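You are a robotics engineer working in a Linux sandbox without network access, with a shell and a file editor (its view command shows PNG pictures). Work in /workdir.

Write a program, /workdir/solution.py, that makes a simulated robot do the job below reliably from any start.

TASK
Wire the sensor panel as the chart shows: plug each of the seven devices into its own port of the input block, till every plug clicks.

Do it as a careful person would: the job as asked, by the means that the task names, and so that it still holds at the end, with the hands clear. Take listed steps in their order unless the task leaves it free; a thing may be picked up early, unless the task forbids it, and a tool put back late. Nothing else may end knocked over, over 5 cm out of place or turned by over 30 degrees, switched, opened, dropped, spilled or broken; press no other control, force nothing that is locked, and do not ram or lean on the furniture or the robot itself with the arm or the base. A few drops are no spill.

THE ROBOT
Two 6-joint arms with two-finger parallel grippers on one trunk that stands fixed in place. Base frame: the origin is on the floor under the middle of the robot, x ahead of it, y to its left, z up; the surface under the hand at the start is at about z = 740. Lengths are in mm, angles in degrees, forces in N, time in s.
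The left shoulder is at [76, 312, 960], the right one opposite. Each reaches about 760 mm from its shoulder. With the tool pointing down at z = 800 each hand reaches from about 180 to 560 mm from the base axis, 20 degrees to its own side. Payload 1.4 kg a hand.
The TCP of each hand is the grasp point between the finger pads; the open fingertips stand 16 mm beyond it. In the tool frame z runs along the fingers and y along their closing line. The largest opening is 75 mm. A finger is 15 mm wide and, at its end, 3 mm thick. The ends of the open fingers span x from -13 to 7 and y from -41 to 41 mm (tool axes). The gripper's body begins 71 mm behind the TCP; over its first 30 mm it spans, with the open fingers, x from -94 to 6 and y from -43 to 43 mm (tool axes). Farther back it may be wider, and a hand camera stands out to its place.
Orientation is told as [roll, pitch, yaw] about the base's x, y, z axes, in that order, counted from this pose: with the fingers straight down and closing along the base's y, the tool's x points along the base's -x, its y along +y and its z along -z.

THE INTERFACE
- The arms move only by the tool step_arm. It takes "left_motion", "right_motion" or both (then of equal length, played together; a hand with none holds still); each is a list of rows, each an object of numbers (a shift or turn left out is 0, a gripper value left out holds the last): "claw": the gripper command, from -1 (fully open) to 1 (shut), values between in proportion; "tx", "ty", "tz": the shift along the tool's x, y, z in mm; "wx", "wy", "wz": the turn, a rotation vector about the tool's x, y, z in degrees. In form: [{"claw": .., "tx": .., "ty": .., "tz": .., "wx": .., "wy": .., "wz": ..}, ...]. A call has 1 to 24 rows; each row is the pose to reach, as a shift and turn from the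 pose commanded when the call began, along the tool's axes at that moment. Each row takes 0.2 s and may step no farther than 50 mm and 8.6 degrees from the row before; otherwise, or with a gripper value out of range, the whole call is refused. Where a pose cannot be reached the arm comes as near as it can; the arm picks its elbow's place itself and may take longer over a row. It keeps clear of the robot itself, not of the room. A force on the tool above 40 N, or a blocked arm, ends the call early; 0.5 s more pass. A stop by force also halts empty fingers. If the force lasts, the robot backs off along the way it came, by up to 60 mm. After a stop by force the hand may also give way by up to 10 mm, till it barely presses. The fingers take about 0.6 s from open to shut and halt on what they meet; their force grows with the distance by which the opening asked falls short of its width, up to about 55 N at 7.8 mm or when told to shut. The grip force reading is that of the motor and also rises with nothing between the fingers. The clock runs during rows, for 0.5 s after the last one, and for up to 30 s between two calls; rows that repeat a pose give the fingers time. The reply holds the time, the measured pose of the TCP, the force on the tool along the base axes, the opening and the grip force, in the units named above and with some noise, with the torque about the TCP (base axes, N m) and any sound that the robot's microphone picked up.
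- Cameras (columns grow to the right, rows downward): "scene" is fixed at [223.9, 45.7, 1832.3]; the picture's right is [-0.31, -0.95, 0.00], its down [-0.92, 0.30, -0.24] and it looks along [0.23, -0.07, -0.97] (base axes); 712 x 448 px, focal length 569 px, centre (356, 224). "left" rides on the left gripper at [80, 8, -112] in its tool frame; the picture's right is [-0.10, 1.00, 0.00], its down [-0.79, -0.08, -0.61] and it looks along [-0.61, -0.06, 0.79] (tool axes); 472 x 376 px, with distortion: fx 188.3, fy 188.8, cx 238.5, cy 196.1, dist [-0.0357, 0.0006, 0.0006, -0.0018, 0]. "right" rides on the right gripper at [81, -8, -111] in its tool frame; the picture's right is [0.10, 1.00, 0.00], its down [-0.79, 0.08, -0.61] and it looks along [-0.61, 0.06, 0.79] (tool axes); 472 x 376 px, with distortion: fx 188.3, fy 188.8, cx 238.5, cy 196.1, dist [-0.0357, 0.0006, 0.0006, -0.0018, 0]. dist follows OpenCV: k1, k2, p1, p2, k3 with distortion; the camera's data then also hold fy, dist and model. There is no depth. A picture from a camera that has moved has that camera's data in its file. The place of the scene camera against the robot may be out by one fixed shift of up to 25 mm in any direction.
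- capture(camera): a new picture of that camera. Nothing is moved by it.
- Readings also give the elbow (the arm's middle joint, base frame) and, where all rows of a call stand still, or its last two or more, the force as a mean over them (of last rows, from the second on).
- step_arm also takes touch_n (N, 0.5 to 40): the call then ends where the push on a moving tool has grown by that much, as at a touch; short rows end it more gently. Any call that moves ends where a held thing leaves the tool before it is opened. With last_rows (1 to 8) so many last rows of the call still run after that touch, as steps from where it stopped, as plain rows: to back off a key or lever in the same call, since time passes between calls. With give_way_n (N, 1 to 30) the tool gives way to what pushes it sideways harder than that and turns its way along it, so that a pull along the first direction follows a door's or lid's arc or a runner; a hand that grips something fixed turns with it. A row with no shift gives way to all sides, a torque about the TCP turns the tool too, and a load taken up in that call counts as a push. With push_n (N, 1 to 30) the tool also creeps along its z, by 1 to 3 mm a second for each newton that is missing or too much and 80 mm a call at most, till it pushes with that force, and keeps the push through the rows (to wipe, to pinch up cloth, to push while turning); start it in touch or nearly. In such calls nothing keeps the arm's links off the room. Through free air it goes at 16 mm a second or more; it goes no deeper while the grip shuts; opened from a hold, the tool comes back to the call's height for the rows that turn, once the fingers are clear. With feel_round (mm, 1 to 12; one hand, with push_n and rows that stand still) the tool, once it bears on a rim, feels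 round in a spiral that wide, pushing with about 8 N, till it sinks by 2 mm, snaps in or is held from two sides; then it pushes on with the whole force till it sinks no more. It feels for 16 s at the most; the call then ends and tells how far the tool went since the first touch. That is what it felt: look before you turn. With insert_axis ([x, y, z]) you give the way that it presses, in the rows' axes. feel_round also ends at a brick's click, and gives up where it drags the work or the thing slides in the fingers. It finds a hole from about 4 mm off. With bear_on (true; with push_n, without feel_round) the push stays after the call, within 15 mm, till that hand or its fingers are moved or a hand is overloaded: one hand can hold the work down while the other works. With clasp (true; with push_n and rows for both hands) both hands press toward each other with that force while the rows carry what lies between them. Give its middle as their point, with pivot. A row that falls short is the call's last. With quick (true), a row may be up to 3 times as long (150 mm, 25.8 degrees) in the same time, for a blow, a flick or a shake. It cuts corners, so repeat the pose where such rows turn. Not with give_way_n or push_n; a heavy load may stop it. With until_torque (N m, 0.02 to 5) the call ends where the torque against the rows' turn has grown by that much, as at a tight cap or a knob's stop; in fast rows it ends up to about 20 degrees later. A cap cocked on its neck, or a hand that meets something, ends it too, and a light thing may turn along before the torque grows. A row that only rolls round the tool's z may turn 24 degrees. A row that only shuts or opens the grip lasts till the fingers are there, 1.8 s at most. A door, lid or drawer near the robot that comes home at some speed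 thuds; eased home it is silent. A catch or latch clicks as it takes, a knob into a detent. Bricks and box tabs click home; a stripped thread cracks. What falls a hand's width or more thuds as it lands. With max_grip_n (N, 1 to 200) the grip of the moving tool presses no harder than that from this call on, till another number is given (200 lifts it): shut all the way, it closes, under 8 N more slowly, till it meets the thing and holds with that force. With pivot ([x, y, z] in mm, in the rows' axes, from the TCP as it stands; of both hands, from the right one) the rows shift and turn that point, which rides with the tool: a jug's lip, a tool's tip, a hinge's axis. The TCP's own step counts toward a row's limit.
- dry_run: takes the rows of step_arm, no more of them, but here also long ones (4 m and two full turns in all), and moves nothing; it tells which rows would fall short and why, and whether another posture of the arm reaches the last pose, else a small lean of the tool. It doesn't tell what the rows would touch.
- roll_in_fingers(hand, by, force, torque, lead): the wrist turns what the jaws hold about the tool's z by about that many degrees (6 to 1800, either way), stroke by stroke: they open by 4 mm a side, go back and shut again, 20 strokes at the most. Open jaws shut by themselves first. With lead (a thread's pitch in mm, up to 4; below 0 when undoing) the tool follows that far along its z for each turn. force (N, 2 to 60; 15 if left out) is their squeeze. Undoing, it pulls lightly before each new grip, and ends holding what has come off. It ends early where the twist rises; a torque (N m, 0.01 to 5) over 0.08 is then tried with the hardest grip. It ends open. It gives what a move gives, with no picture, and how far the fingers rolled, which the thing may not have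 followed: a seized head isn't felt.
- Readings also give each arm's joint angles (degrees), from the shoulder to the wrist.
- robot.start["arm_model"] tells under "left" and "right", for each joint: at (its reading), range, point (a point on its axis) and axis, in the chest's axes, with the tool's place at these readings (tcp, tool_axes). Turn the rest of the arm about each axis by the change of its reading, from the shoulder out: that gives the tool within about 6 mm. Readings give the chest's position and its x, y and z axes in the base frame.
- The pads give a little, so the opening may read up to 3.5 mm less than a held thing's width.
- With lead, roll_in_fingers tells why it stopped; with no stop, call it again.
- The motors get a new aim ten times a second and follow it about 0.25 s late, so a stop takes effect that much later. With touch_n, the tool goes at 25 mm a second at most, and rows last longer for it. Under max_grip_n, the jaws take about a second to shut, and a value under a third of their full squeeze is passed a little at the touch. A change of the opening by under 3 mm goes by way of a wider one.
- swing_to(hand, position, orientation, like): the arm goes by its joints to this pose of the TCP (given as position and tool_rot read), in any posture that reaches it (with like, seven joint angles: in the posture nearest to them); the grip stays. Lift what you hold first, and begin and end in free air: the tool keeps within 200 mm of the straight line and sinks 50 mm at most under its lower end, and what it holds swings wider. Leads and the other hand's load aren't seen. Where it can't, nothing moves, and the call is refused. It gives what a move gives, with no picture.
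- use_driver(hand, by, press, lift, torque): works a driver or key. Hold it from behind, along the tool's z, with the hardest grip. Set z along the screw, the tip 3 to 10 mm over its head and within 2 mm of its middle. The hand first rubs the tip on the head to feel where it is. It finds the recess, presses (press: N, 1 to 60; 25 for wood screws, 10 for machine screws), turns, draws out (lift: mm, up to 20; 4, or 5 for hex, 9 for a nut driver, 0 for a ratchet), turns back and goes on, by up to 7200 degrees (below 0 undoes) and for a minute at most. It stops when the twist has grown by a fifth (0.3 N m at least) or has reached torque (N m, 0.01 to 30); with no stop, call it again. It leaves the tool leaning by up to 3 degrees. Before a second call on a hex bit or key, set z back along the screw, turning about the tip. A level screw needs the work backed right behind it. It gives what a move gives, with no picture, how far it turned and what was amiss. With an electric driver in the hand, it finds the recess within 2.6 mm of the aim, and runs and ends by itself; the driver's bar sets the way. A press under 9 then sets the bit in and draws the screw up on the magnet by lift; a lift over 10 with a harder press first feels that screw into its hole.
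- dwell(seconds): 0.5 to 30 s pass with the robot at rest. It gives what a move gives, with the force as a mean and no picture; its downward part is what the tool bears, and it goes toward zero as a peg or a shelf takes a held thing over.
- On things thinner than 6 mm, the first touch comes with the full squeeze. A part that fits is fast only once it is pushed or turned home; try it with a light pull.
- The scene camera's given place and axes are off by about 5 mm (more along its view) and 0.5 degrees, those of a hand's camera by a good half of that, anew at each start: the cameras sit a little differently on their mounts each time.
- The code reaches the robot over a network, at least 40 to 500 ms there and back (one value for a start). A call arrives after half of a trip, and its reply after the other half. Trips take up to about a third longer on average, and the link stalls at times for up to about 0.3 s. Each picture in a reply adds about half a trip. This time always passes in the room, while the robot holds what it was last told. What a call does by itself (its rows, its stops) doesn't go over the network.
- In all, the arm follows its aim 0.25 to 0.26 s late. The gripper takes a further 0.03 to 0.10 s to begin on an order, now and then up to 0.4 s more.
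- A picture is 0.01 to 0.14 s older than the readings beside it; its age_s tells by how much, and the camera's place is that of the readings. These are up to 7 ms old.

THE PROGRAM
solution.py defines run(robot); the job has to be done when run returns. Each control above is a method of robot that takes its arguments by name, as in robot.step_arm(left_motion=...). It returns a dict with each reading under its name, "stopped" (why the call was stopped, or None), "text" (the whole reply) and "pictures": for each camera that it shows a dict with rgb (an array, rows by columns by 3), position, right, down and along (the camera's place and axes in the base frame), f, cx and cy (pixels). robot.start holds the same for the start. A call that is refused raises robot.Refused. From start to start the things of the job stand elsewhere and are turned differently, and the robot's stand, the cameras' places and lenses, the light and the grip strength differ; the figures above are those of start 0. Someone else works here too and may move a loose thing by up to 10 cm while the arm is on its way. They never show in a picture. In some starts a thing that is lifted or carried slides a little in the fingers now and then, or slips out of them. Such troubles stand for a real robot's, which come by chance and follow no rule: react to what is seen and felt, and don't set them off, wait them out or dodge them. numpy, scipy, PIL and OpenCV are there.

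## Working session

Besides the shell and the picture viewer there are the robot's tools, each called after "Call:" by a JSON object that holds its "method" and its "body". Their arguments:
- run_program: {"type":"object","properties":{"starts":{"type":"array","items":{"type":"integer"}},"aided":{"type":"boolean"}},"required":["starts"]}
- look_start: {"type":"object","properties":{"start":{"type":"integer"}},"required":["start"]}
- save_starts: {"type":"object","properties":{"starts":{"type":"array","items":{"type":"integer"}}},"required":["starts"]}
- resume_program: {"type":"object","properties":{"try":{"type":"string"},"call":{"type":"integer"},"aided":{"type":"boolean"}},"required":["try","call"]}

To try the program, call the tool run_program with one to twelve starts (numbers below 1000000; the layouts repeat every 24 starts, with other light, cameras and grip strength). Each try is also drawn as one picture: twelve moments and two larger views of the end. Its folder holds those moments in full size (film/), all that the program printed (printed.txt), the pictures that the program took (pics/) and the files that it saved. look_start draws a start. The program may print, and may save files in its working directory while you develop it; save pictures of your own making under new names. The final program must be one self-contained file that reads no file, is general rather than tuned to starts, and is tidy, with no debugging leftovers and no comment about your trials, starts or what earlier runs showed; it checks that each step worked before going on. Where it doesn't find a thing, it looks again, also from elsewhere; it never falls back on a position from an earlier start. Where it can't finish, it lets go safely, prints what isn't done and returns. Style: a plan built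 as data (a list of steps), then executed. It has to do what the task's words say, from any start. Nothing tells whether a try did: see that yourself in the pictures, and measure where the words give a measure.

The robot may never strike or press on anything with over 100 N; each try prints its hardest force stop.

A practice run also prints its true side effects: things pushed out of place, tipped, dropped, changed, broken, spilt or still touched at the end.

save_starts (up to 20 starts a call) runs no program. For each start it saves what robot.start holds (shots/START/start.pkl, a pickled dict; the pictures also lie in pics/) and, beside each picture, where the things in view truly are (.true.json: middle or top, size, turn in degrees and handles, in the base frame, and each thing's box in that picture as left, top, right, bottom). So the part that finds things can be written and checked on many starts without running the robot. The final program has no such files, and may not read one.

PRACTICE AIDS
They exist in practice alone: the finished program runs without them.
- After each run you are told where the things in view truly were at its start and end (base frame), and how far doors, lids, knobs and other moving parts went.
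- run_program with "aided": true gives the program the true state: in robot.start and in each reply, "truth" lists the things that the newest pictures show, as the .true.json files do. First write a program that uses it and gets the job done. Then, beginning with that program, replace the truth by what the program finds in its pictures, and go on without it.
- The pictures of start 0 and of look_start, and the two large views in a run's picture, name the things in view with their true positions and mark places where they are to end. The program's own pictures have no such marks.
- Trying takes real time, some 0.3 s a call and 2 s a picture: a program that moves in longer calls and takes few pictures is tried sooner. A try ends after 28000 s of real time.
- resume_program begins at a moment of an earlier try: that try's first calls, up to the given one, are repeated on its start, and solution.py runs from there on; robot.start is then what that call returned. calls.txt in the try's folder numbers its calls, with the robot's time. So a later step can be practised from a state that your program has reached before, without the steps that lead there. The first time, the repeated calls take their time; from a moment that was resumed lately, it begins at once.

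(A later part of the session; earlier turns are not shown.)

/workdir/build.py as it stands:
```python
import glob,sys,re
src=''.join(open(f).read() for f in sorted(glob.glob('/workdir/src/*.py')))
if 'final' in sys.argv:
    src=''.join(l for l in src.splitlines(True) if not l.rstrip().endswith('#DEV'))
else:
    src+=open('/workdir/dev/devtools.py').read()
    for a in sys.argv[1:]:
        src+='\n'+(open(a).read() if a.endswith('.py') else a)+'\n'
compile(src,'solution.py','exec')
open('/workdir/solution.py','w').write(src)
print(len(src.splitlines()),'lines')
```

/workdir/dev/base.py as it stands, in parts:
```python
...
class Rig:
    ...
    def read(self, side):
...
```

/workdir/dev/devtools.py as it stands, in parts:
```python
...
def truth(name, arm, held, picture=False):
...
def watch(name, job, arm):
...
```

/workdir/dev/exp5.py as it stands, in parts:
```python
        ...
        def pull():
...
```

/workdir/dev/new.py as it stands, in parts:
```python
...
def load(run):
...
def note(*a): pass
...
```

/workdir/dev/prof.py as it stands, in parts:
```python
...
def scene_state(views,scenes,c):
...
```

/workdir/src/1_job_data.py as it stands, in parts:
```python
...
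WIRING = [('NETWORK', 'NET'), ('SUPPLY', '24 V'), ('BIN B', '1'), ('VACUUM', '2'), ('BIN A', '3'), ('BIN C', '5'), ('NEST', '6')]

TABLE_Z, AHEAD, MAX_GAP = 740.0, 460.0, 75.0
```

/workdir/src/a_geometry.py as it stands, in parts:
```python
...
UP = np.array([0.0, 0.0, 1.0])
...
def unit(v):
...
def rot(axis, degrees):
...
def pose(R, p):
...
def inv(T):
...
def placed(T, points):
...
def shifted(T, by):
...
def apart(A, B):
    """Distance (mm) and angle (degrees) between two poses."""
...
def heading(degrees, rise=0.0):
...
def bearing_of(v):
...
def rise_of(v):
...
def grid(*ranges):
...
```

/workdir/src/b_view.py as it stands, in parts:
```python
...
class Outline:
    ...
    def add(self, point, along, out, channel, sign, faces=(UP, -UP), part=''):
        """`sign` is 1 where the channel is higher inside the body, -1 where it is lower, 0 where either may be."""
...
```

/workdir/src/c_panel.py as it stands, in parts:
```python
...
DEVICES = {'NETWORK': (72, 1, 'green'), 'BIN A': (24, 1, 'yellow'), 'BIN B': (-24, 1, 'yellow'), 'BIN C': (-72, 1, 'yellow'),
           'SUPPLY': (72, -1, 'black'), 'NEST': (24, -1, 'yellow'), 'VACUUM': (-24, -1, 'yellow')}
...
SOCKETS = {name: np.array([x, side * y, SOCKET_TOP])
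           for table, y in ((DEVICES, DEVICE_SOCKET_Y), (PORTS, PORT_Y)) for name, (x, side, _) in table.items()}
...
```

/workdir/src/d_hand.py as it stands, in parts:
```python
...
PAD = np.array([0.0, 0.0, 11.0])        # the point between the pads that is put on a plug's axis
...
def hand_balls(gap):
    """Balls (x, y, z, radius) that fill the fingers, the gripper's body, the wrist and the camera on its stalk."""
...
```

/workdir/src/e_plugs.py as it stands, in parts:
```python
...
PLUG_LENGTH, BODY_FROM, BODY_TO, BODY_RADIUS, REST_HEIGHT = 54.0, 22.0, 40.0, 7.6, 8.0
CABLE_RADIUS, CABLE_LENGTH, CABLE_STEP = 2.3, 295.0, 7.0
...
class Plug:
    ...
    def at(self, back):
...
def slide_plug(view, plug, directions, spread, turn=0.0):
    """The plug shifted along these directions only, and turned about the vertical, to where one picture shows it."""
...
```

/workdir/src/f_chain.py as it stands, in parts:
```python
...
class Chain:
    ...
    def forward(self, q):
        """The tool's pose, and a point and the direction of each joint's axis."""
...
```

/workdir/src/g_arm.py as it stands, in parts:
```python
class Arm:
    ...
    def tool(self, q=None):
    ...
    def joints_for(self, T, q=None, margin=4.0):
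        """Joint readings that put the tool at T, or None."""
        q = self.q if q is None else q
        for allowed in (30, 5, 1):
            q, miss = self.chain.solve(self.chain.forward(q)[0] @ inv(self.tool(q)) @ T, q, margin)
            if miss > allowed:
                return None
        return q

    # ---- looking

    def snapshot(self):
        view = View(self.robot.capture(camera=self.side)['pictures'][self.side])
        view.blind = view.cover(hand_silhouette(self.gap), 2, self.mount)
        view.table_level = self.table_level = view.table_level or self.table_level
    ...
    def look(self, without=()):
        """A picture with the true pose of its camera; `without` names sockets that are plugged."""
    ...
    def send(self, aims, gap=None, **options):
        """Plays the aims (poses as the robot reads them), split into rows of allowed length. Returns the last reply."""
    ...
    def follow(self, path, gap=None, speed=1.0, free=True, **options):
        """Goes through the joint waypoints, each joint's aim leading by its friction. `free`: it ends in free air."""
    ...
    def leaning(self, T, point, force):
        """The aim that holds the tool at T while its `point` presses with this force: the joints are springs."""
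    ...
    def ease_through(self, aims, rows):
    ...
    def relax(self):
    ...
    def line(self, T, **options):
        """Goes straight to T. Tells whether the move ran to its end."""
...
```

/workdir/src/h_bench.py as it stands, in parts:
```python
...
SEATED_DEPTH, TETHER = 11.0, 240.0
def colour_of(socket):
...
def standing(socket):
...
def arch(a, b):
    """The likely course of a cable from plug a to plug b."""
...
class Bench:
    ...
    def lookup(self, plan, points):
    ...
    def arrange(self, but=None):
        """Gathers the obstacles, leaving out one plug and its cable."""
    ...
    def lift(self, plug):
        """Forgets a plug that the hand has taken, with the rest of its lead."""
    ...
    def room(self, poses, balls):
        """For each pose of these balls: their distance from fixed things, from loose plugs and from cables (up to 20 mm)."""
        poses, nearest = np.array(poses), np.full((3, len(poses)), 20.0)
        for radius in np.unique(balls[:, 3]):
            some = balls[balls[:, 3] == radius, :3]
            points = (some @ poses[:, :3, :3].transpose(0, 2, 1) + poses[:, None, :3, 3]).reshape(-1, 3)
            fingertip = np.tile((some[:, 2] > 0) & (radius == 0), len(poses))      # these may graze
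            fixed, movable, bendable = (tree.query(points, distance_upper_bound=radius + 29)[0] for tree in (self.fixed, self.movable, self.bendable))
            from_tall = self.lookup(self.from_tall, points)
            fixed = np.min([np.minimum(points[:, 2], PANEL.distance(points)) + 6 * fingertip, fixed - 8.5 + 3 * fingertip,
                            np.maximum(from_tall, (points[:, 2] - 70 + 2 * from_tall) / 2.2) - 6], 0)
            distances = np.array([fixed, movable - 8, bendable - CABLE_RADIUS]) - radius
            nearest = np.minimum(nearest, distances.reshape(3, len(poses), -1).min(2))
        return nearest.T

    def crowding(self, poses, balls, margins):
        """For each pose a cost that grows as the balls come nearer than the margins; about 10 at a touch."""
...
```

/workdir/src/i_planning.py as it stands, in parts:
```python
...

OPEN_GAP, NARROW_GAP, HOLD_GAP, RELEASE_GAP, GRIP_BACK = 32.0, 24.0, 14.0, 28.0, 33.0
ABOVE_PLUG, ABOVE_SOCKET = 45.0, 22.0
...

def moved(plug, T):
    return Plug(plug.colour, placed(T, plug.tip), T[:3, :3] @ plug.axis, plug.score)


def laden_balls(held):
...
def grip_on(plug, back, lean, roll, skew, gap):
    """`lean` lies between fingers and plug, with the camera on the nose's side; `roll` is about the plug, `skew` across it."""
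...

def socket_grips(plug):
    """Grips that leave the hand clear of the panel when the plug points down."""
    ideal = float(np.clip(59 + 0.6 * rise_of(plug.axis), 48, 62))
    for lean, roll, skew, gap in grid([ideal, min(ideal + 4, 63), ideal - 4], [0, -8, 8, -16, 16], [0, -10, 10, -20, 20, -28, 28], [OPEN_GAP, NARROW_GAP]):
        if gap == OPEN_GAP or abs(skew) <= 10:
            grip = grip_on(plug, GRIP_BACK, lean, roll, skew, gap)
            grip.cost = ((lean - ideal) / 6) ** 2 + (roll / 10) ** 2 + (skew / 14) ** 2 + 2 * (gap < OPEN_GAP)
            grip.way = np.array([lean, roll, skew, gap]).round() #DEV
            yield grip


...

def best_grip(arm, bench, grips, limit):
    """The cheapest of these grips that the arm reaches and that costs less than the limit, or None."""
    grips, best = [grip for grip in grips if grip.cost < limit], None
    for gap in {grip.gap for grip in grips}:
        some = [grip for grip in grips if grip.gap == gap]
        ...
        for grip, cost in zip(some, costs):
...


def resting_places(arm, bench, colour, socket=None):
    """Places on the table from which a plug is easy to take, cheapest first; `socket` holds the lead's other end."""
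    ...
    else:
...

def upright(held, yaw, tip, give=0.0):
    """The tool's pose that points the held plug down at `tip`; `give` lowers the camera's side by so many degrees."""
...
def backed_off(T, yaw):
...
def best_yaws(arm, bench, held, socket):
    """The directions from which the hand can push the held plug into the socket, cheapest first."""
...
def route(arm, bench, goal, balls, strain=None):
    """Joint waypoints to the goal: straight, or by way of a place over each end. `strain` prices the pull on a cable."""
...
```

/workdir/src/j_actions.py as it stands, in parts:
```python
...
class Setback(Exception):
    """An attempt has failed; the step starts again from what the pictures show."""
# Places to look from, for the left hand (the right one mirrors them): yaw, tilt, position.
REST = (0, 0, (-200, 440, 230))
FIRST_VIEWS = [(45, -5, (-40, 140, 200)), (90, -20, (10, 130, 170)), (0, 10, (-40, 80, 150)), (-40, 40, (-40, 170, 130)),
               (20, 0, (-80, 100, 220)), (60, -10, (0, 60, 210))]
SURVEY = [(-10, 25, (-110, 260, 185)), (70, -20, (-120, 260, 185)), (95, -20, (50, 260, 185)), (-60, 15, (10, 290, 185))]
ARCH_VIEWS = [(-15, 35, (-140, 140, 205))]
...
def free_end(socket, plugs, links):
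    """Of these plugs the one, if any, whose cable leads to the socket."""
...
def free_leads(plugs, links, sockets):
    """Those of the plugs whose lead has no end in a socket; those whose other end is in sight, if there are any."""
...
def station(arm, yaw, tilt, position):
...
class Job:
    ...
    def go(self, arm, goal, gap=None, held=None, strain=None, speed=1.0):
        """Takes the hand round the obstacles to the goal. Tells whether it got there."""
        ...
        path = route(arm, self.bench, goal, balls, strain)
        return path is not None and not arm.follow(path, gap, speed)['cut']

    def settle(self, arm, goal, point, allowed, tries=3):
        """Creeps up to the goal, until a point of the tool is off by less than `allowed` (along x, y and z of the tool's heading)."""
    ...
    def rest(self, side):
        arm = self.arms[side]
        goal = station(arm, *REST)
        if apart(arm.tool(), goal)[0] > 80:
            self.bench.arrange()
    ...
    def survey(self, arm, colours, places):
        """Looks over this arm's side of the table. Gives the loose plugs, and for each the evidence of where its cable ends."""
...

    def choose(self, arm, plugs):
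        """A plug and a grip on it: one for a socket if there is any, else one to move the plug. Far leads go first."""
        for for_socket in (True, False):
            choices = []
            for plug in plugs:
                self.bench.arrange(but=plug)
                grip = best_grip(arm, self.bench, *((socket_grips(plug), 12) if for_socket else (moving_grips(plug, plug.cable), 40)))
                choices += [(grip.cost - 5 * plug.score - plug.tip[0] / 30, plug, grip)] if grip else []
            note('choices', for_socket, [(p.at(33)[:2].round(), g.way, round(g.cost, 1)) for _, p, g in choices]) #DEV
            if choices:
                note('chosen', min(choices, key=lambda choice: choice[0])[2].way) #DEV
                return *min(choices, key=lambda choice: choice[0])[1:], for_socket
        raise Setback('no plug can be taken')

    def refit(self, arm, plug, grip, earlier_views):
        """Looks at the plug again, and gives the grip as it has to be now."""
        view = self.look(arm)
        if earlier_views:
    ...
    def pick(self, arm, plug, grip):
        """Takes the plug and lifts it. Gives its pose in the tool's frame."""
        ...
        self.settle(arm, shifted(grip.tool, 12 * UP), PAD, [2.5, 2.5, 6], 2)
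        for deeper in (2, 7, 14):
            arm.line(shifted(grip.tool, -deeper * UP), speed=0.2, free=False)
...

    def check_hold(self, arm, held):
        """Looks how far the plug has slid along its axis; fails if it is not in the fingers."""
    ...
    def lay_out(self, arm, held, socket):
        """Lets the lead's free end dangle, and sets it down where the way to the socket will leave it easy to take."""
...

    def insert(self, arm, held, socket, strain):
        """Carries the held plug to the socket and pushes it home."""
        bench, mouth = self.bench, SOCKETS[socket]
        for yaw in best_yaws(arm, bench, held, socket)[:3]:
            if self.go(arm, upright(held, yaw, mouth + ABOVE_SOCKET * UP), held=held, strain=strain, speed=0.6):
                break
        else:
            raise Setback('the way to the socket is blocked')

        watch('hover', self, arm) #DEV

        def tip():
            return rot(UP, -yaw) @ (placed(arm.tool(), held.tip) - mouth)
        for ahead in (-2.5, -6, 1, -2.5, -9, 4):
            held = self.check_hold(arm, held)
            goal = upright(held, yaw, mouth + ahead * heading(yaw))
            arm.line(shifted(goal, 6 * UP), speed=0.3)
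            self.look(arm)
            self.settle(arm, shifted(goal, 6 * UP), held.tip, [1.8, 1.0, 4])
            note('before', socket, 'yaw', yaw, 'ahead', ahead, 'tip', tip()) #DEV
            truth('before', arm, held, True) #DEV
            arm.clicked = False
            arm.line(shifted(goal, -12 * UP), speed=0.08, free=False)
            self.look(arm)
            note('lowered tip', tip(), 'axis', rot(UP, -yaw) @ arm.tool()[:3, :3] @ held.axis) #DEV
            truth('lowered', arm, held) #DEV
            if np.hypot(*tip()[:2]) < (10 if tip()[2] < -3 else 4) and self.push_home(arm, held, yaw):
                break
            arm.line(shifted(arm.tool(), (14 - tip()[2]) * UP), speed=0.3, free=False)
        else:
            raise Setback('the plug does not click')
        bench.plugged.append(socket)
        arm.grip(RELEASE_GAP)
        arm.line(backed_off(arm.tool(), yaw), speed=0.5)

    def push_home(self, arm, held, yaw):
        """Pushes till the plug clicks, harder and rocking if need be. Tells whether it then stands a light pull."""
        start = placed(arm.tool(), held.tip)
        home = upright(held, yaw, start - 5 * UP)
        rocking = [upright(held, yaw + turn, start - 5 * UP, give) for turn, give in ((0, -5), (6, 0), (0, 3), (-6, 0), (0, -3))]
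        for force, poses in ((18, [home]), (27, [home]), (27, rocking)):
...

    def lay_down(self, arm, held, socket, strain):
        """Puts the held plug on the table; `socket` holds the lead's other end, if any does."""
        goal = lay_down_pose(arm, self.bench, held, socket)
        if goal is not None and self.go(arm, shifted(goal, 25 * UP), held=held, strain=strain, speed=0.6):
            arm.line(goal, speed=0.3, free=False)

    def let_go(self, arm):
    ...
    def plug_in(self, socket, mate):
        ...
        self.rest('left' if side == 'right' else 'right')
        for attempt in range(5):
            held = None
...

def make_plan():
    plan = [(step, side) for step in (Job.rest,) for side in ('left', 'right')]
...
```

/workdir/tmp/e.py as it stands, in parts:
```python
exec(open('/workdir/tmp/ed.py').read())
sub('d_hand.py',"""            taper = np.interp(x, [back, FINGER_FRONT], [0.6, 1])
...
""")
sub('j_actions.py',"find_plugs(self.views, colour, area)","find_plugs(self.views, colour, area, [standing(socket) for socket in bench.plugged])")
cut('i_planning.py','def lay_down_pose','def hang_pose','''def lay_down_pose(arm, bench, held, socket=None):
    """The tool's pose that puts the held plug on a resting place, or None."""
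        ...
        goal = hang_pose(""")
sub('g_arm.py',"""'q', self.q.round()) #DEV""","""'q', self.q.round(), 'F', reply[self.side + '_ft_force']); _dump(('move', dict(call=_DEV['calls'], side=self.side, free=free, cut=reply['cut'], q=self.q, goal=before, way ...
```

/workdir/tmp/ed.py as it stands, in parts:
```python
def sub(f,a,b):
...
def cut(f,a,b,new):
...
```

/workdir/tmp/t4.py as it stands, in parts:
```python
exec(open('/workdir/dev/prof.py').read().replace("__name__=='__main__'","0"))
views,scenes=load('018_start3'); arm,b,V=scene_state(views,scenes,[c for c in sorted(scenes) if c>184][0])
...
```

```bash
cd /workdir && cp -r src tmp/src_019 && cat > tmp/e1.py <<'EOF'
exec(open('/workdir/tmp/ed.py').read())
sub('1_job_data.py', "TABLE_Z, AHEAD, MAX_GAP = 740.0, 460.0, 75.0", "TABLE_Z, TABLE_HALF_WIDTH, AHEAD, MAX_GAP = 740.0, 545.0, 460.0, 75.0")
sub('g_arm.py', """            if miss > allowed:
                return None
        return q
""", """            if miss > allowed:
                return None
        return q if self.overhang(q) < max(-5, self.overhang(self.q) + 1) else None

    def overhang(self, q):
        \"\"\"How far elbow or wrist stand out over the table's side, where a wall may be.\"\"\"
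        joints = placed(self.base, self.chain.forward(q)[1][2:])
        return (np.abs(joints[:, 1]) + [55, 42, 42, 42]).max() - TABLE_HALF_WIDTH
""")
sub('h_bench.py', """fixed - 8.5 + 3 * fingertip,
                            np.maximum(from_tall, (points[:, 2] - 70 + 2 * from_tall) / 2.2) - 6], 0)""", """fixed - 8.5 + 3 * fingertip,
                            np.maximum(from_tall, (points[:, 2] - 70 + 2 * from_tall) / 2.2) - 6, TABLE_HALF_WIDTH - np.abs(points[:, 1])], 0)""")
cut('i_planning.py', "OPEN_GAP, NARROW_GAP", "def moved(", '''OPEN_GAP, NARROW_GAP, CAGE_GAP, HOLD_GAP, RELEASE_GAP = 32.0, 24.0, 17.5, 14.0, 28.0
GRIP_BACK, LOW_SLOPE = 33.0, 60.0       # the best grip: pads so far behind the tip, fingers so steep to the plug
ABOVE_PLUG, ABOVE_SOCKET = 45.0, 22.0
HANG_RADIUS, HANG_HEIGHT = 250.0, 345.0      # of a lead's free end about the socket of its other end


@dataclass
class Grip:
    plug: Plug              # for a grip on the cable: a plug in line with the cable at that place
    back: float             # how far behind the plug's tip the pads are
    tool: np.ndarray
    gap: float = OPEN_GAP
    cost: float = 0.0
    then: str = 'insert'        # or 'regrip', or 'lay down'
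    way: object = None #DEV


''')
cut('i_planning.py', "def socket_grips(", "def best_grip(", '''def slope_in_hand(held):
    """The slope of the fingers when the held plug is level, and their skew: 180 if the camera is on the cable's side."""
    turned = held.axis[0] < 0
    return math.degrees(math.atan2(*(-held.axis if turned else held.axis)[[0, 2]])), 180 * turned


def low_grips(plug):
    """Grips that leave the hand clear of the panel when the plug points down."""
    ideal = float(np.clip(59 + 0.6 * rise_of(plug.axis), 48, 62))
    for lean, roll, skew, gap in grid([ideal, min(ideal + 4, 63), ideal - 4], [0, -8, 8], [0, -10, 10], [OPEN_GAP, NARROW_GAP]):
        grip = grip_on(plug, GRIP_BACK, lean, roll, skew, gap)
        grip.cost = ((lean - ideal) / 5) ** 2 + (roll / 7) ** 2 + (skew / 10) ** 2 + 2 * (gap < OPEN_GAP) + (rise_of(plug.axis) / 10) ** 2
        grip.way = np.array([lean, roll, skew, gap]).round() #DEV
        yield grip


def top_grips(plug, back=GRIP_BACK, gaps=(OPEN_GAP, NARROW_GAP), turned=0, cost=4.0, then='regrip'):
    """Grips from above. They need little room, but are not fit for a socket."""
    for slope, roll, skew, gap in grid([70, 85, 100, 120], [0, -15, 15, -35, 35], [0, -20, 20], gaps):
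        grip = grip_on(plug, back, slope + rise_of(plug.axis) * (-1 if turned else 1), roll, turned + skew, gap)
        grip.cost, grip.then = cost + ((slope - 80) / 22) ** 2 + (roll / 12) ** 2 + (skew / 14) ** 2 + 1.5 * (gap < OPEN_GAP), then
        grip.way = np.array([slope, roll, turned + skew, gap, back]).round() #DEV
        yield grip


def turned_grips(plug):
    """Grips from above for a plug that points away from the robot."""
    return top_grips(plug, turned=180, cost=12.0, then='lay down')


def cable_grips(plug):
    for i, turned in itertools.product(range(2, min(len(plug.cable) - 2, 20), 3), (0, 180)):
        back, axis = PLUG_LENGTH + CABLE_STEP * i, unit(plug.cable[i - 2] - plug.cable[i + 2])
        if abs(axis[2]) < 0.85:
            yield from top_grips(Plug(plug.colour, plug.cable[i] + back * axis, axis), back, [NARROW_GAP], turned, 20 + i / 2, 'lay down')


''')
cut('i_planning.py', "def resting_places(", "def upright(", '''def spots_on_table(arm, socket, twists=(42,), reaches=(130,)):
    """Where a plug might be laid: middles, headings and costs. If `socket` holds the lead's other end, the cable comes
    down at `reaches` from it and goes on from there, turned by `twists`."""
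    if socket is None:
        x, y, pointing = grid(np.arange(-110, 120, 32), np.arange(230, 331, 33), [225, 255, 285]).T
        return np.c_[x, arm.sign * y, 0 * x], arm.sign * pointing, ((pointing - 270) / 60) ** 2
    bearing, twist, reach = grid(np.arange(39, 160, 6), twists, reaches).T
    pointing = arm.sign * (bearing + twist)
    middles = SOCKETS[socket] + reach[:, None] * heading(arm.sign * bearing) + 61 * heading(pointing)
    return middles, pointing, ((bearing - 87) / 35) ** 2 + ((twist - 30) / 60) ** 2 + np.abs(reach - 125) / 20


def free_places(arm, bench, held, spots, ways, margins):
    """(cost, plug) for those spots where the table is free, cheapest first. `ways` (slope, skew) are grips that need room."""
    middles, pointing, costs = spots
    middles, axes = middles * [1, 1, 0] + REST_HEIGHT * UP, heading(pointing)
    spine = middles[:, None] + np.array([-20, 0, 25, 50])[:, None] * axes[:, None]
    for spare, weight in ((bench.lookup(bench.from_edge, spine) - 10, 12), (bench.movable.query(spine)[0] - 12, 12), (bench.bendable.query(spine)[0], 4)):
        costs = costs + weight * np.maximum(1 - spare.min(1) / 30, 0) ** 2
    plugs = [Plug(held.colour, middle + GRIP_BACK * axis, axis) for middle, axis in zip(middles, axes)]
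    tools = [[grip_on(plug, GRIP_BACK, slope, 0, skew, OPEN_GAP).tool for plug in plugs] for slope, skew in ways]
    costs = costs + np.max([bench.crowding(poses, hand_balls(NARROW_GAP), margins) for poses in tools], 0)
    places = []
    for index in np.argsort(costs):
        joints = [arm.joints_for(shifted(poses[index], height * UP), arm.rest, margin=6.0) for poses in tools for height in (0, 30)]
        if all(q is not None for q in joints):
            places.append((costs[index] + (max(65 - joints[0][2], 0) / 12) ** 2, plugs[index]))
        if len(places) == 25:
            break
    return sorted(places, key=lambda place: place[0])


def nearest_place(arm, held, places):
    now = moved(held, arm.tool())
    cost, plug = min(places, key=lambda place: place[0] + np.linalg.norm(place[1].tip - now.tip) / 100, default=(0, None))
    if plug: note('place', plug.at(33).round(), round(bearing_of(plug.axis)), round(cost, 1)) #DEV
    return plug


def lay_down_pose(arm, bench, held, socket=None):
    """The tool's pose that puts the held plug where it can be taken from above, or None."""
    slope, skew = slope_in_hand(held)
    slope, back = float(np.clip(slope, 75, 100)), (held.tip - PAD) @ held.axis
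    plug = nearest_place(arm, held, free_places(arm, bench, held, spots_on_table(arm, socket), [(slope, skew), (80, 0)], [12, 16, 4]))
    if plug is None:
        return None
    poses = [shifted(grip_on(plug, back, slope, 0, skew, OPEN_GAP).tool, height * UP) for height in (2, 10, 20, 35, 50)]
    return next((T for T in poses if bench.room([T], hand_balls(OPEN_GAP))[0, 0] > 2 and arm.joints_for(T, arm.rest) is not None), None)


def regrip_place(arm, bench, held, socket=None):
    """A place for the held plug that leaves room to lower the wrist over it, or None."""
    spots = spots_on_table(arm, socket, twists=np.arange(-45, 76, 20), reaches=(120, 140))
    ways = [(LOW_SLOPE, 0), (max(slope_in_hand(held)[0], LOW_SLOPE + 5), 0)]
    return nearest_place(arm, held, free_places(arm, bench, held, spots, ways, [9, 12, 4]))


def hang_pose(arm, bench, held, socket):
    """The tool's pose that lets the lead's free end dangle beyond the place where it is to lie, or None."""
    for cost, plug in free_places(arm, bench, held, spots_on_table(arm, socket), [(70, 0)], [12, 16, 4]):
        over = SOCKETS[socket] + HANG_RADIUS * unit((plug.at(GRIP_BACK) - SOCKETS[socket]) * [1, 1, 0])
        for give, yaw in itertools.product((0, -15, -30, -45, -60), (-10, 15)):
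            R = upright(held, yaw * arm.sign, over, give)[:3, :3]
            tail = over * [1, 1, 0] + [-25 + 0.3 * give, 0, HANG_HEIGHT]
            T = pose(R, tail - R @ held.at(PLUG_LENGTH))
            q = arm.joints_for(T, arm.rest, margin=12.0)
            if q is not None and arm.joints_for(shifted(T, -75 * UP), q, margin=8.0) is not None:
                note('hang for', plug.at(33).round(), round(cost, 1), 'give', give, q.round()) #DEV
                return T
    return None


''')
J='j_actions.py'
sub(J, "REST = (0, 0, (-200, 440, 230))", "REST, FIRST_REST = (0, 0, (-200, 430, 230)), (0, 0, (-200, 312, 230))")
sub(J, "        goal = station(arm, *REST)\n        if apart(arm.tool(), goal)[0] > 80:", "        goal = station(arm, *(REST if arm.sightings else FIRST_REST))\n        if apart(arm.tool(), goal)[0] > 80:")
sub(J, """        return path is not None and not arm.follow(path, gap, speed)['cut']
""", """        arrived = path is not None and not arm.follow(path, gap, speed)['cut']
        if held and arm.gap < 1.5:
            raise Setback('the lead has slipped out of the fingers')
        return arrived
""")
cut(J, "    def choose(", "    def refit(", '''    def choose(self, arm, plugs):
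        """A plug and the best grip on it. Far leads go first."""
        choices = []
        for plug in plugs:
            self.bench.arrange(but=plug)
            best = None
            for grips in (low_grips, top_grips, turned_grips, cable_grips):
                if grips is low_grips and ALWAYS_REGRIP: continue #DEV
                best = best_grip(arm, self.bench, grips(plug), best.cost if best else 50) or best
            choices += [(best.cost - 5 * plug.score - plug.tip[0] / 30, plug, best)] if best else []
        note('choices', [(p.at(33)[:2].round(), g.way, round(g.cost, 1)) for _, p, g in choices]) #DEV
        if not choices:
            raise Setback('no plug can be taken')
        note('chosen', min(choices, key=lambda choice: choice[0])[2].way) #DEV
        return min(choices, key=lambda choice: choice[0])[1:]

''')
cut(J, "        for deeper in (2, 7, 14):", "    def check_hold(", '''        self.touch_down(arm, grip.tool)
        held = self.between_fingers(arm, grip, 2.0 * (grip.plug is plug))
        if arm.tool()[2, 3] > grip.tool[2, 3] + 6.5:
            raise Setback('a finger stands on something')
        self.close_and_lift(arm)
        if grip.plug is plug:
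            held = self.check_hold(arm, held)
        elif arm.gap < 1.5:
            raise Setback('the cable is not in the fingers')
        bench.failed_grips.pop()
        bench.lift(plug)
        return held

    def touch_down(self, arm, goal, gap=None, speed=0.2):
        """Lowers the hand to the goal, or till it bears on something."""
        height = math.inf
        for deeper in (2, 6, 11):
            arm.line(shifted(goal, -deeper * UP), gap=gap, speed=speed, free=False)
            before, height = height, arm.tool()[2, 3]
            if height < goal[2, 3] + 1.5 or height > before - 0.5:
                break

    def between_fingers(self, arm, grip, doubt):
        """Looks at the plug between the open fingers. Gives the pose in the tool's frame that it will have when they close."""
        view, plug = self.look(arm), grip.plug
        note('at grip, tool off', arm.tool()[:3, 3] - grip.tool[:3, 3]) #DEV
        if doubt:
            seen = slide_plug(view, plug, unit([plug.axis, np.cross(plug.axis, UP)]), [doubt, 2.0], turn=doubt)
            plug = seen if seen.score > 0.2 else plug
        lying = moved(plug, inv(arm.tool()))
        axis = unit(lying.axis * [1, 0, 1])
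        held = Plug(plug.colour, lying.at(grip.back) * [1, 0, 1] + grip.back * axis, axis)
        note('held back', round((held.tip - PAD) @ axis, 1), 'deep', round(np.cross(axis, held.tip - PAD)[1], 1), 'side', lying.at(grip.back)[1].round(1), 'lean', round(math.degrees(math.atan2(axis[0], axis[2]))), 'score', round(plug.score, 2)) #DEV
        truth('lying', arm, held) #DEV
        return held

    def close_and_lift(self, arm):
        arm.send([arm.leaning(arm.tool(), PAD, -1.5 * UP)] * 3, 0)
        arm.line(shifted(arm.tool(), 30 * UP), speed=0.5, gap=0)

    def regrip(self, arm, held, socket, strain):
        """Lays the held plug on the table, keeps it between the loosened fingers while the wrist is lowered, and grips it anew."""
        plug = regrip_place(arm, self.bench, held, socket)
        if plug is None:
            raise Setback('there is no room to change the grip')
        back = (held.tip - PAD) @ held.axis
        first = grip_on(plug, back, max(slope_in_hand(held)[0], LOW_SLOPE + 5), 0, 0, HOLD_GAP).tool
        if not self.go(arm, shifted(first, 22 * UP), held=held, strain=strain, speed=0.6):
            raise Setback('the way to the table is blocked')
        self.look(arm)
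        note('regrip from lean', round(slope_in_hand(held)[0])) #DEV
        truth('carried', arm, held) #DEV
        self.touch_down(arm, first)
        arm.grip(CAGE_GAP)
        for _ in range(3):
            grip = grip_on(plug, GRIP_BACK, LOW_SLOPE, 0, 0, CAGE_GAP)
            self.touch_down(arm, grip.tool, speed=0.5)
            held = self.between_fingers(arm, grip, 7.0)
            plug = moved(held, arm.tool())
            plug = Plug(plug.colour, plug.tip * [1, 1, 0] + REST_HEIGHT * UP, grip.plug.axis)
            if fits_socket(held, 4.0):
                break
        self.close_and_lift(arm)
        return self.check_hold(arm, held)

''')
cut(J, "    def insert(", "    def lay_down(", '''    def insert(self, arm, held, socket, strain):
        """Carries the held plug to the socket and pushes it home. Tells whether it clicked."""
        bench, mouth = self.bench, SOCKETS[socket]
        for yaw in best_yaws(arm, bench, held, socket)[:3]:
            if self.go(arm, upright(held, yaw, mouth + ABOVE_SOCKET * UP), held=held, strain=strain, speed=0.6):
                break
        else:
            raise Setback('the way to the socket is blocked')

        watch('hover', self, arm) #DEV

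        def tip():
            return rot(UP, -yaw) @ (placed(arm.tool(), held.tip) - mouth)
        arm.clicked = False
        for ahead in (-3, -7.5, -12, 1.5):      # the camera can't tell how far ahead the tip is
            held = self.check_hold(arm, held)
            if not fits_socket(held, 8.0):
                break
            goal = upright(held, yaw, mouth + ahead * heading(yaw))
            arm.line(shifted(goal, 6 * UP), speed=0.3)
            self.look(arm)
            self.settle(arm, shifted(goal, 6 * UP), held.tip, [1.8, 1.0, 4])
            note('before', socket, 'yaw', yaw, 'ahead', ahead, 'tip', tip()) #DEV
            truth('before', arm, held, True) #DEV
            arm.line(shifted(goal, -12 * UP), speed=0.08, free=False)
            self.look(arm)
            note('lowered tip', tip(), 'axis', rot(UP, -yaw) @ arm.tool()[:3, :3] @ held.axis) #DEV
            truth('lowered', arm, held) #DEV
            entered = tip()[2] < -1.8 and abs(tip()[1]) < 3.5 and -13 < tip()[0] < 5
            if (entered or np.hypot(*tip()[:2]) < 2.5) and self.push_home(arm, held, yaw, mouth, entered):
                bench.plugged.append(socket)
                arm.grip(RELEASE_GAP)
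                arm.line(backed_off(arm.tool(), yaw), speed=0.5)
                return True
            arm.line(shifted(arm.tool(), (14 - tip()[2]) * UP), speed=0.3, free=False)
        arm.line(shifted(arm.tool(), 20 * UP), speed=0.5)
        return False

    def push_home(self, arm, held, yaw, mouth, entered):
        """Pushes till the plug clicks; one that may sit askew in the fingers is tilted about its tip meanwhile.
        Tells whether it then stands a light pull."""
        tip = np.array([*mouth[:2], placed(arm.tool(), held.tip)[2]])
        askew = math.degrees((placed(arm.tool(), held.tip) - tip) @ heading(yaw) / GRIP_BACK)
        held = replace(held, tip=placed(inv(arm.tool()), tip))
        first = float(np.clip(0.7 * askew, -15, 0))
        for force, give in ((18, first), (24, first - 6), (24, first - 12), (24, first - 18), (24, min(first + 6, 3)))[:5 if entered else 2]:
            if not arm.clicked:
                reply = arm.ease_through([arm.leaning(upright(held, yaw, tip - 5 * UP, give), held.tip, -force * UP)], 8)
                note('pressed', force, round(give), 'F', reply[arm.side + '_ft_force'], 'tip', placed(arm.tool(), held.tip) - tip, arm.clicked) #DEV
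                truth('pressed', arm, held, True) #DEV
                if reply['cut']:
                    break
        arm.relax()
        if not arm.clicked:
            return False
        pushed = arm.tool()
        arm.ease_through([arm.leaning(pushed, held.tip, 7 * UP)], 4)
        rise = arm.tool()[2, 3] - pushed[2, 3]
        note('pulled, rise', round(rise, 1)) #DEV
        arm.relax()
        arm.clicked = rise < 8
        return arm.clicked

''')
cut(J, "        for attempt in range(5):", "def make_plan(", '''        for attempt in range(6):
            held, holder = None, mate if tethered else None

            def strain(T):
                span = np.linalg.norm(placed(T, held.at(PLUG_LENGTH)) - standing(mate).at(PLUG_LENGTH))
                return (max(span - TETHER + 30, 0) / 10) ** 2 if tethered else 0.0
            try:
                plugs, links = self.survey(arm, sorted(colours), SURVEY + ARCH_VIEWS * tethered)
                wanted = [plug for plug in plugs if plug.colour == colour]
                wanted = free_end(mate, wanted, links) if tethered else free_leads(wanted, links, bench.plugged)
                plug, grip = self.choose(arm, wanted)
                held = self.pick(arm, plug, grip)
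                if grip.then == 'lay down':
                    raise Setback('the plug lies awkwardly')
                for again in range(3):
                    if again or grip.then == 'regrip' or not fits_socket(held, 6.0):
                        held = self.regrip(arm, held, holder, strain)
                    if not tethered:
                        self.lay_out(arm, held, socket)
                    if self.insert(arm, held, socket, strain):
                        if tethered:
                            bench.arches[mate, socket] = arch(standing(mate), standing(socket))
                        return True
                    note('NO CLICK') #DEV
                raise Setback('the plug does not click')
            except Setback as setback:
                note('SETBACK', socket, setback) #DEV
                if held is not None and arm.gap > 1.5:
                    self.lay_down(arm, held, holder, strain)
                self.let_go(arm)
        return False


''')
sub(J, """        if goal is not None and self.go(arm, shifted(goal, 25 * UP), held=held, strain=strain, speed=0.6):
            arm.line(goal, speed=0.3, free=False)""", """        path = None if goal is None else route(arm, self.bench, shifted(goal, 25 * UP), laden_balls(held), strain)
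        if path is not None and not arm.follow(path, speed=0.6)['cut']:
            arm.line(goal, speed=0.3, free=False)""")
sub('i_planning.py', "def low_grips(", '''def fits_socket(held, slack):
    """Whether the pads are within so many millimetres of their best place along the plug."""
    return abs((held.tip - PAD) @ held.axis - GRIP_BACK) < slack


def low_grips(''')
sub('1_job_data.py', "TABLE_Z,", "ALWAYS_REGRIP = False #DEV\nTABLE_Z,")
EOF
python3 tmp/e1.py && python3 build.py && cat dev/new.py dev/prof.py
```

```text
Traceback (most recent call last):
  File "/workdir/tmp/e1.py", line 18, in <module>
    cut('i_planning.py', "OPEN_GAP, NARROW_GAP", "def moved(", '''OPEN_GAP, NARROW_GAP, CAGE_GAP, HOLD_GAP, RELEASE_GAP = 32.0, 24.0, 17.5, 14.0, 28.0
    ~~~^^^^^^^^^^^^^^^^^^^^^^^^^^^^^^^^^^^^^^^^^^^^^^^^^^^^^^^^^^^^^^^^^^^^^^^^^^^^^^^^^^^^^^^^^^^^^^^^^^^^^^^^^^^^^^^^^^^^^^^^^^^^^^^^^^^^^^^^^^^^^^^
  File "<string>", line 5, in cut
AssertionError: ('/workdir/src/i_planning.py', 2, 'OPEN_GAP, NARROW_GAP')
```

```bash
cd /workdir && cp tmp/src_019/* src/ && sed -i 's/cut(.i_planning.py., "OPEN_GAP, NARROW_GAP", /cut("i_planning.py", "OPEN_GAP, NARROW_GAP, HOLD_GAP", /' tmp/e1.py && python3 tmp/e1.py && python3 build.py && cat dev/new.py dev/prof.py; cat dev/lay.py
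```

```text
1739 lines
import glob,os,sys,pickle,time
sys.path.insert(0,'/workdir/dev')
for _f in sorted(glob.glob('/workdir/src/*.py')):
    exec(compile(open(_f).read(),_f,'exec'))
from data import *
from zoom import zoom
np.set_printoptions(precision=2,suppress=True,linewidth=200)
def tile(ims,cols):
    h=max(i.shape[0] for i in ims); w=max(i.shape[1] for i in ims)
    rows=(len(ims)+cols-1)//cols
    M=np.zeros((rows*h,cols*w,3),np.uint8)
    for k,i in enumerate(ims): M[(k//cols)*h:(k//cols)*h+i.shape[0],(k%cols)*w:(k%cols)*w+i.shape[1]]=i
    return M
def bgr(view,s=1):
    return cv2.resize(np.ascontiguousarray(view.rgb[:,:,::-1]).clip(0,255).astype(np.uint8),None,fx=s,fy=s,interpolation=cv2.INTER_CUBIC)
def overlay(view,M,T,s=2,without=()):
    im=bgr(view,s)
    idx,uv,n,off,found=M.match(view,T,2,without)
    for p,o,f in zip(uv,off,found):
        cv2.circle(im,tuple(((p+0.5)*s-0.5).round().astype(int)),1,(0,255,0) if f and abs(o)<0.8 else (0,0,255),-1)
    return im
def reading_of(rep,side):
    return pose(Rotation.from_euler('xyz',rep[side+'_tool_rot'],degrees=True).as_matrix()@DOWN_POSE,rep[side+'_position'])
def load(run):
    f=open(glob.glob(f'/workdir/runs/{run}*/views.pkl')[0] if '_' in run else run,'rb'); views={}; scenes={}
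    while True:
        try: k,d=pickle.load(f)
        except Exception: break
        if k!='move': (views if k=='view' else scenes)[d['call']]=d
    return views,scenes
def mkview(d):
    T=d['told']
    v=View(dict(rgb=d['rgb'],f=d['focus'][0],fy=d['focus'][1],cx=d['centre'][0],cy=d['centre'][1],dist=d['dist'],right=T[:3,0],down=T[:3,1],along=T[:3,2],position=T[:3,3]))
    v.T=d['T']; v.blind=v.cover(hand_silhouette(d['gap']),2,d['mount']); v.table_level=d['level']; v.call=d['call']; v.locked=d['locked']
    return v
def mkarm(sc):
    a=Arm.__new__(Arm); vars(a).update(sc['arm']); a.chain=Chain.__new__(Chain); vars(a.chain).update(sc['chain']); return a
def draw_plug(im,v,p,s,col=(0,0,255)):
    toward=v.T[:3,3]-p.at(30); side=unit(np.cross(p.axis,toward))
    b=np.array([0,10.9,11,21.9,22,40,54]); r=plug_radius(b)
    P=np.vstack([p.at(b)+r[:,None]*side,(p.at(b)-r[:,None]*side)[::-1]])
    cv2.polylines(im,[np.round(((v.project(P)+.5)*s-.5)*8).astype(np.int32)],True,col,1,cv2.LINE_AA,3)
def draw_path(im,v,P,s,col=(255,0,255)):
    for u in v.project(P): cv2.circle(im,tuple(np.round((u+.5)*s-.5).astype(int).tolist()),1,col,-1)
def note(*a): pass
def keep(*a): pass
exec(open('/workdir/dev/new.py').read())
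import cProfile,pstats
def keep_scene(*a): pass
def scene_state(views,scenes,c):
    sc=scenes[c]; arm=mkarm(sc); b=Bench(); b.plugged=list(sc['plugged']); b.arches=dict(sc['arches']); b.seen_bare=sc['bare']; b.note_table([])
    b.loose[arm.sign]=[Plug(*p,cb) for p,cb in zip(sc['plugs'],sc['cables'])]; b.arrange()
    return arm,b,[mkview(views[k]) for k in sc['views']]
if __name__=='__main__':
    views,scenes=load('018_start3'); arm,b,V=scene_state(views,scenes,[c for c in sorted(scenes) if c>184][0])
    def work():
        t=time.process_time()
        def lap(n):
            nonlocal t; print(n,round(time.process_time()-t,2)); t=time.process_time()
        area=Bench.CELLS[b.top&(arm.sign*Bench.CELLS[...,1]>-40)][:,:2]
        P=find_plugs(V,'yellow',area); lap('find %d'%len(P))
        for p in P: p.cable=trace_cable(V,p,P)[1][1]
        lap('trace'); b.loose[arm.sign]=P
        job=Job.__new__(Job); job.bench=b
        plug,grip,_=job.choose(arm,P); lap('choose')
        b.arrange()
        for pl in SURVEY[:2]: route(arm,b,station(arm,*pl),hand_balls(0)); lap('route survey')
        path=route(arm,b,shifted(grip.tool,45*UP),hand_balls(32)); lap('route pick')
        held=moved(plug,inv(grip.tool)); arm.q=path[-1]; b.lift(plug)
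        T=hang_pose(arm,b,held,'BIN A'); lap('hang')
        path=route(arm,b,T,laden_balls(held)); lap('route hang'); arm.q=path[-1]
        y=best_yaws(arm,b,held,'BIN A'); lap('yaws')
        route(arm,b,upright(held,y[0],SOCKETS['BIN A']+22*UP),laden_balls(held)); lap('route socket')
        v=V[0]; F=PANEL.track(v,v.T,[5,4,3,2,2],(1.2,.005)); lap('track'); arm.learn(F[0],F[2]); lap('learn')
    pr=cProfile.Profile(); pr.runcall(work); pstats.Stats(pr).sort_stats('tottime').print_stats(14)
import sys,re,glob
for d in sorted(glob.glob(f'/workdir/runs/{sys.argv[1]}*')):
    print('==',d.split('/')[-1]); out=''; want=False
    for l in open(d+'/trace.txt'):
        m=re.match(r'#(\d+) t\d+ c\d+ +(.*)',l)
        if not m: continue
        c,t=m.groups(); t=re.sub(r'\s+',' ',t).replace('[ ','[')
        if t.startswith('=== STEP plug_in'):
            a,b=re.findall(r"'([^']*)'",t); dev=a in ('NETWORK','SUPPLY','BIN A','BIN B','BIN C','NEST','VACUUM'); want=not dev
            if dev: out=a+' '
        elif t.startswith('choices True [(') and not want and dev: ch=t[13:150]
        elif t.startswith('hang'): out+=f'#{c} '+t[9:t.rindex('[')]
        elif t.startswith('survey') and want:
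            want=False; print(out,'->',re.sub(r"\(\d+, '(.)', 0\.(\d)\d?, ",r'(\1',t[7:]).replace(', ',',')[:170])
```

```bash
cd /workdir && cat > tmp/p1.py <<'EOF'
exec(open('/workdir/dev/prof.py').read().split("if __name__")[0])
import re
LOG=[]
def note(*a): LOG.append(' '.join(str(x) for x in a))
np.set_printoptions(legacy='1.25')
for run in sys.argv[1:]:
    views,scenes=load(run); print('==',run)
    seen=set()
    for c in sorted(scenes):
        arm,b,V=scene_state(views,scenes,c)
        key=(tuple(b.plugged),arm.side)
        if key in seen: continue
        seen.add(key)
        if len(seen)<3 or arm.side=='right' and len(seen)<5:
            print(arm.side,'stations',[None if (q:=arm.joints_for(station(arm,*p),arm.rest)) is None else round(arm.overhang(q)) for p in [REST]+FIRST_VIEWS+SURVEY+ARCH_VIEWS])
        half=[s for s in b.plugged if s in DEVICES and dict(WIRING)[s] not in b.plugged and SOCKETS[s][1]*arm.sign>0]
        job=Job.__new__(Job); job.bench=b
        P=b.loose[arm.sign]
        if half:
            sock=half[-1]; P=[p for p in P if p.colour==colour_of(sock)]
            P=sorted(P,key=lambda p:cdist([standing(sock).at(54)],p.cable).min())[:1]
        else:
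            dev=[d for d,_ in WIRING if d not in b.plugged and SOCKETS[d][1]*arm.sign>0][0]; sock=None
            P=[p for p in P if p.colour==colour_of(dev)]
        t=time.process_time(); LOG.clear()
        try: plug,grip=job.choose(arm,P)
        except Setback: print(c,'none'); continue
        t1=time.process_time()-t; LOG.clear()
        held=moved(plug,inv(grip.tool)); arm.q=arm.joints_for(grip.tool,arm.rest); b.lift(plug)
        regrip_place(arm,b,held,sock); t2=time.process_time()-t
        lay_down_pose(arm,b,held,sock)
        if not sock:
            held=moved(plug,inv(grip_on(plug,33,59,0,0,32).tool)); hang_pose(arm,b,held,dev)
        print(c,sock or '('+dev+')',plug.at(33).round(),round(bearing_of(plug.axis)),grip.way,round(grip.cost,1),grip.then,'t %.1f %.1f %.1f'%(t1,t2,time.process_time()-t),re.sub(r'[ .]+',' ','|'.join(LOG))[:150])
EOF
python3 tmp/p1.py 019_start4 019_start5 019_start1 2>&1 | sed -E 's/\. +/ /g; s/\[ +/[/g' | cut -c1-230
```

```text
== 019_start4
left stations [-73, -178, None, -230, -123, None, None, -78, -89, -99, -118, -102]
34 (NETWORK) [146 262 8.] -69 [59 0 -10 32.] 1.0 insert t 1.5 3.8 6.8 place [114 296 8 ] -75 1 8|place [114 296 8 ] -75 4 1|hang for [-29 277 8 ] 17 7 give 0 [20 -38 128 32 97 6 ]
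left stations [-70, -176, None, -228, -122, None, None, -77, -88, -98, -118, -100]
84 NETWORK [-33 255 15.] 151 [85 0 0 32 33.] 4.2 regrip t 1.5 6.8 7.9 place [149 313 8 ] 64 4 7|place [-58 253 8 ] 165 10 5
right stations [-51, -319, -276, -347, -290, -335, -341, -234, -139, -135, -207, -299]
296 (SUPPLY) [91 -239 8.] 119 [85 0 0 32 33.] 4.1 regrip t 2.7 4.3 5.3 place [82 -296 8 ] 75 1 8|place [82 -296 8 ] 75 4 0|hang for [40 -305 8 ] 4 3 give 0 [-41 -2 100 33 49 -35 ]
right stations [-53, -319, -278, -347, -292, -335, -341, -236, -140, -136, -208, -298]
336 SUPPLY [71 -322 8.] -107 [59 0 0 32.] 0.0 insert t 0.4 2.2 2.7 place [67 -327 8 ] -102 2 6|place [78 -308 8 ] -117 4 4
375 NETWORK [-57 259 8.] 167 [85 0 0 32 33.] 4.1 regrip t 1.5 7.4 8.1 place [88 328 8 ] 82 5 0|place [-58 253 8 ] 165 8 8
418 BIN B [22 297 8.] 101 [100 0 0 32 33.] 4.8 regrip t 0.6 3.1 3.8 place [13 325 8 ] 76 2 9|place [-56 305 8 ] 129 6 8
482 NETWORK [-56 256 8.] 168 [85 0 0 32 33.] 4.1 regrip t 2.3 9.8 10.9 place [46 327 8 ] 94 3 2|place [40 305 8 ] 129 4 2
529 BIN A [0 268 12.] 107 [85 0 0 32 33.] 4.1 regrip t 0.5 2.8 3.4 place [-2 326 8 ] 108 2 6|place [-8 305 8 ] 129 4 3
591 NETWORK [88 119 49.] -39 [120 15 160 24 68.] 30.5 lay down t 1.8 7.9 9.1 place [26 319 8 ] 86 4 3
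== 019_start5
left stations [-66, None, -217, -282, -203, None, None, -180, -156, -153, -189, -175]
31 (NETWORK) [116 292 8.] -96 [85 15 0 32 33.] 5.6 regrip t 2.9 5.9 9.1 place [82 296 8 ] -75 1 9|place [82 296 8 ] -75 4 5|hang for [-81 223 8 ] 37 2 give 0 [13 -42 129 37 93 2 ]
left stations [-66, None, -217, -282, -203, None, None, -180, -156, -154, -188, -175]
105 NETWORK [172 119 14.] -71 [70 35 0 32 33.] 13.3 regrip t 1.2 8.5 9.7 place [108 322 8 ] 62 6 8|place [-29 277 8 ] 153 24 1
right stations [-68, None, -243, -305, -238, None, None, -224, -155, -147, -218, -213]
215 (SUPPLY) [131 -280 8.] 58 [59 0 0 32.] 0.7 insert t 1.4 3.4 5.3 place [-14 -296 8 ] 75 1 8|place [18 -296 8 ] 75 4 1|hang for [-58 -253 8 ] 5 5 give 0 [-11 -35 126 34 73 -13 ]
right stations [-68, None, -243, -305, -238, -289, None, -224, -154, -147, -218, -213]
256 SUPPLY [-41 -197 12.] 175 [85 -35 20 32 33.] 24.1 regrip t 1.1 13.4 14.2 place [5 -317 8 ] -106 6 8|place [-44 -266 8 ] -159 8 4
414 NETWORK [168 60 8.] -75 [70 35 -20 24 33.] 17.0 regrip t 2.3 16.0 17.3 place [108 322 8 ] 62 6 8|place [-29 277 8 ] 153 24 0
457 BIN B [4 285 8.] 112 [85 0 0 32 33.] 4.1 regrip t 0.7 3.1 4.1 place [12 324 8 ] 90 2 7|place [19 303 8 ] 105 4 7
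516 NETWORK [168 59 8.] -79 [70 35 -20 24 33.] 17.4 regrip t 2.3 13.2 14.1 place [108 322 8 ] 62 3 4|place [-29 277 8 ] 153 21 7
559 BIN A [-58 261 12.] 136 [85 0 0 32 33.] 4.1 regrip t 0.6 4.7 5.6 place [-43 316 8 ] 120 3 0|place [-44 295 8 ] 141 4 4
594 NETWORK [168 60 8.] -74 [70 35 -20 24 33.] 17.0 regrip t 2.0 16.3 17.7 place [108 322 8 ] 62 3 4|place [-44 266 8 ] 159 5 3
762 BIN C [-4 265 8.] 55 [85 0 0 32 33.] 4.1 regrip t 1.0 2.9 4.0 place [-15 319 8 ] 84 2 9|place [-47 306 8 ] 111 4 5
== 019_start1
left stations [-50, -229, -209, -270, -195, -253, None, -175, -141, -136, -182, -162]
31 (NETWORK) [132 307 8.] -113 [100 15 -20 32 33.] 8.6 regrip t 3.6 6.6 9.6 place [82 296 8 ] -75 1 8|place [82 296 8 ] -75 4 1|hang for [-44 266 8 ] 16 0 give 0 [-9 -35 125 31 73 -12 ]
left stations [-50, -229, -208, -270, -195, -252, None, -175, -141, -136, -182, -162]
234 NETWORK [-43 273 12.] 139 [58 8 -10 32.] 5.1 insert t 0.9 13.5 15.1 place [108 322 8 ] 62 4 3|place [-44 266 8 ] 159 7 5
right stations [-28, -230, -210, -269, -204, -253, None, -194, -117, -109, -182, -173]
271 (SUPPLY) [91 -301 8.] 92 [59 0 -10 32.] 1.4 insert t 3.8 5.7 8.4 place [82 -296 8 ] 75 1 8|place [82 -296 8 ] 75 4 1|hang for [-29 -277 8 ] 4 9 give 0 [-23 -29 122 29 60 -20 ]
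right stations [-29, -230, -211, -269, -204, -253, None, -194, -117, -109, -183, -172]
317 SUPPLY [-20 -261 8.] -133 [85 0 0 32 33.] 4.1 regrip t 1.0 8.6 10.0 place [25 -323 8 ] -100 3 1|place [-13 -287 8 ] -147 4 5
356 (BIN B) [72 243 8.] -61 [59 0 -10 32.] 1.0 insert t 4.8 8.0 11.4 place [82 296 8 ] -75 1 8|place [82 296 8 ] -75 4 1|hang for [19 303 8 ] 4 8 give 0 [-15 -6 107 21 69 -15 ]
400 BIN B [-10 285 8.] 116 [85 0 0 32 33.] 4.1 regrip t 1.2 4.7 5.8 place [11 318 8 ] 104 2 8|place [1 306 8 ] 111 4 7
450 (BIN A) [-112 207 8.] -128 [59 0 0 32.] 0.0 insert t 3.1 6.3 9.9 place [18 296 8 ] -105 1 9|place [18 296 8 ] -105 4 1|hang for [11 307 8 ] 5 1 give 0 [-18 -11 111 23 66 -17 ]
491 BIN A [-88 292 14.] 130 [53 0 0 32.] 4.5 insert t 0.9 5.6 6.7 place [-23 322 8 ] 114 2 7|place [-8 305 8 ] 129 4 3
663 (BIN C) [-102 262 8.] -114 [63 -8 10 24.] 16.7 insert t 2.1 3.8 6.7 place [-110 296 8 ] -105 1 8|place [-110 296 8 ] -105 4 1|hang for [-104 305 8 ] 4 3 give 0 [-30 -36 124 38 57 -25 ]
755 BIN C [-69 254 12.] 99 [85 0 0 32 33.] 4.1 regrip t 1.4 3.1 4.2 place [-77 321 8 ] 116 2 6|place [-85 307 8 ] 123 4 3
```

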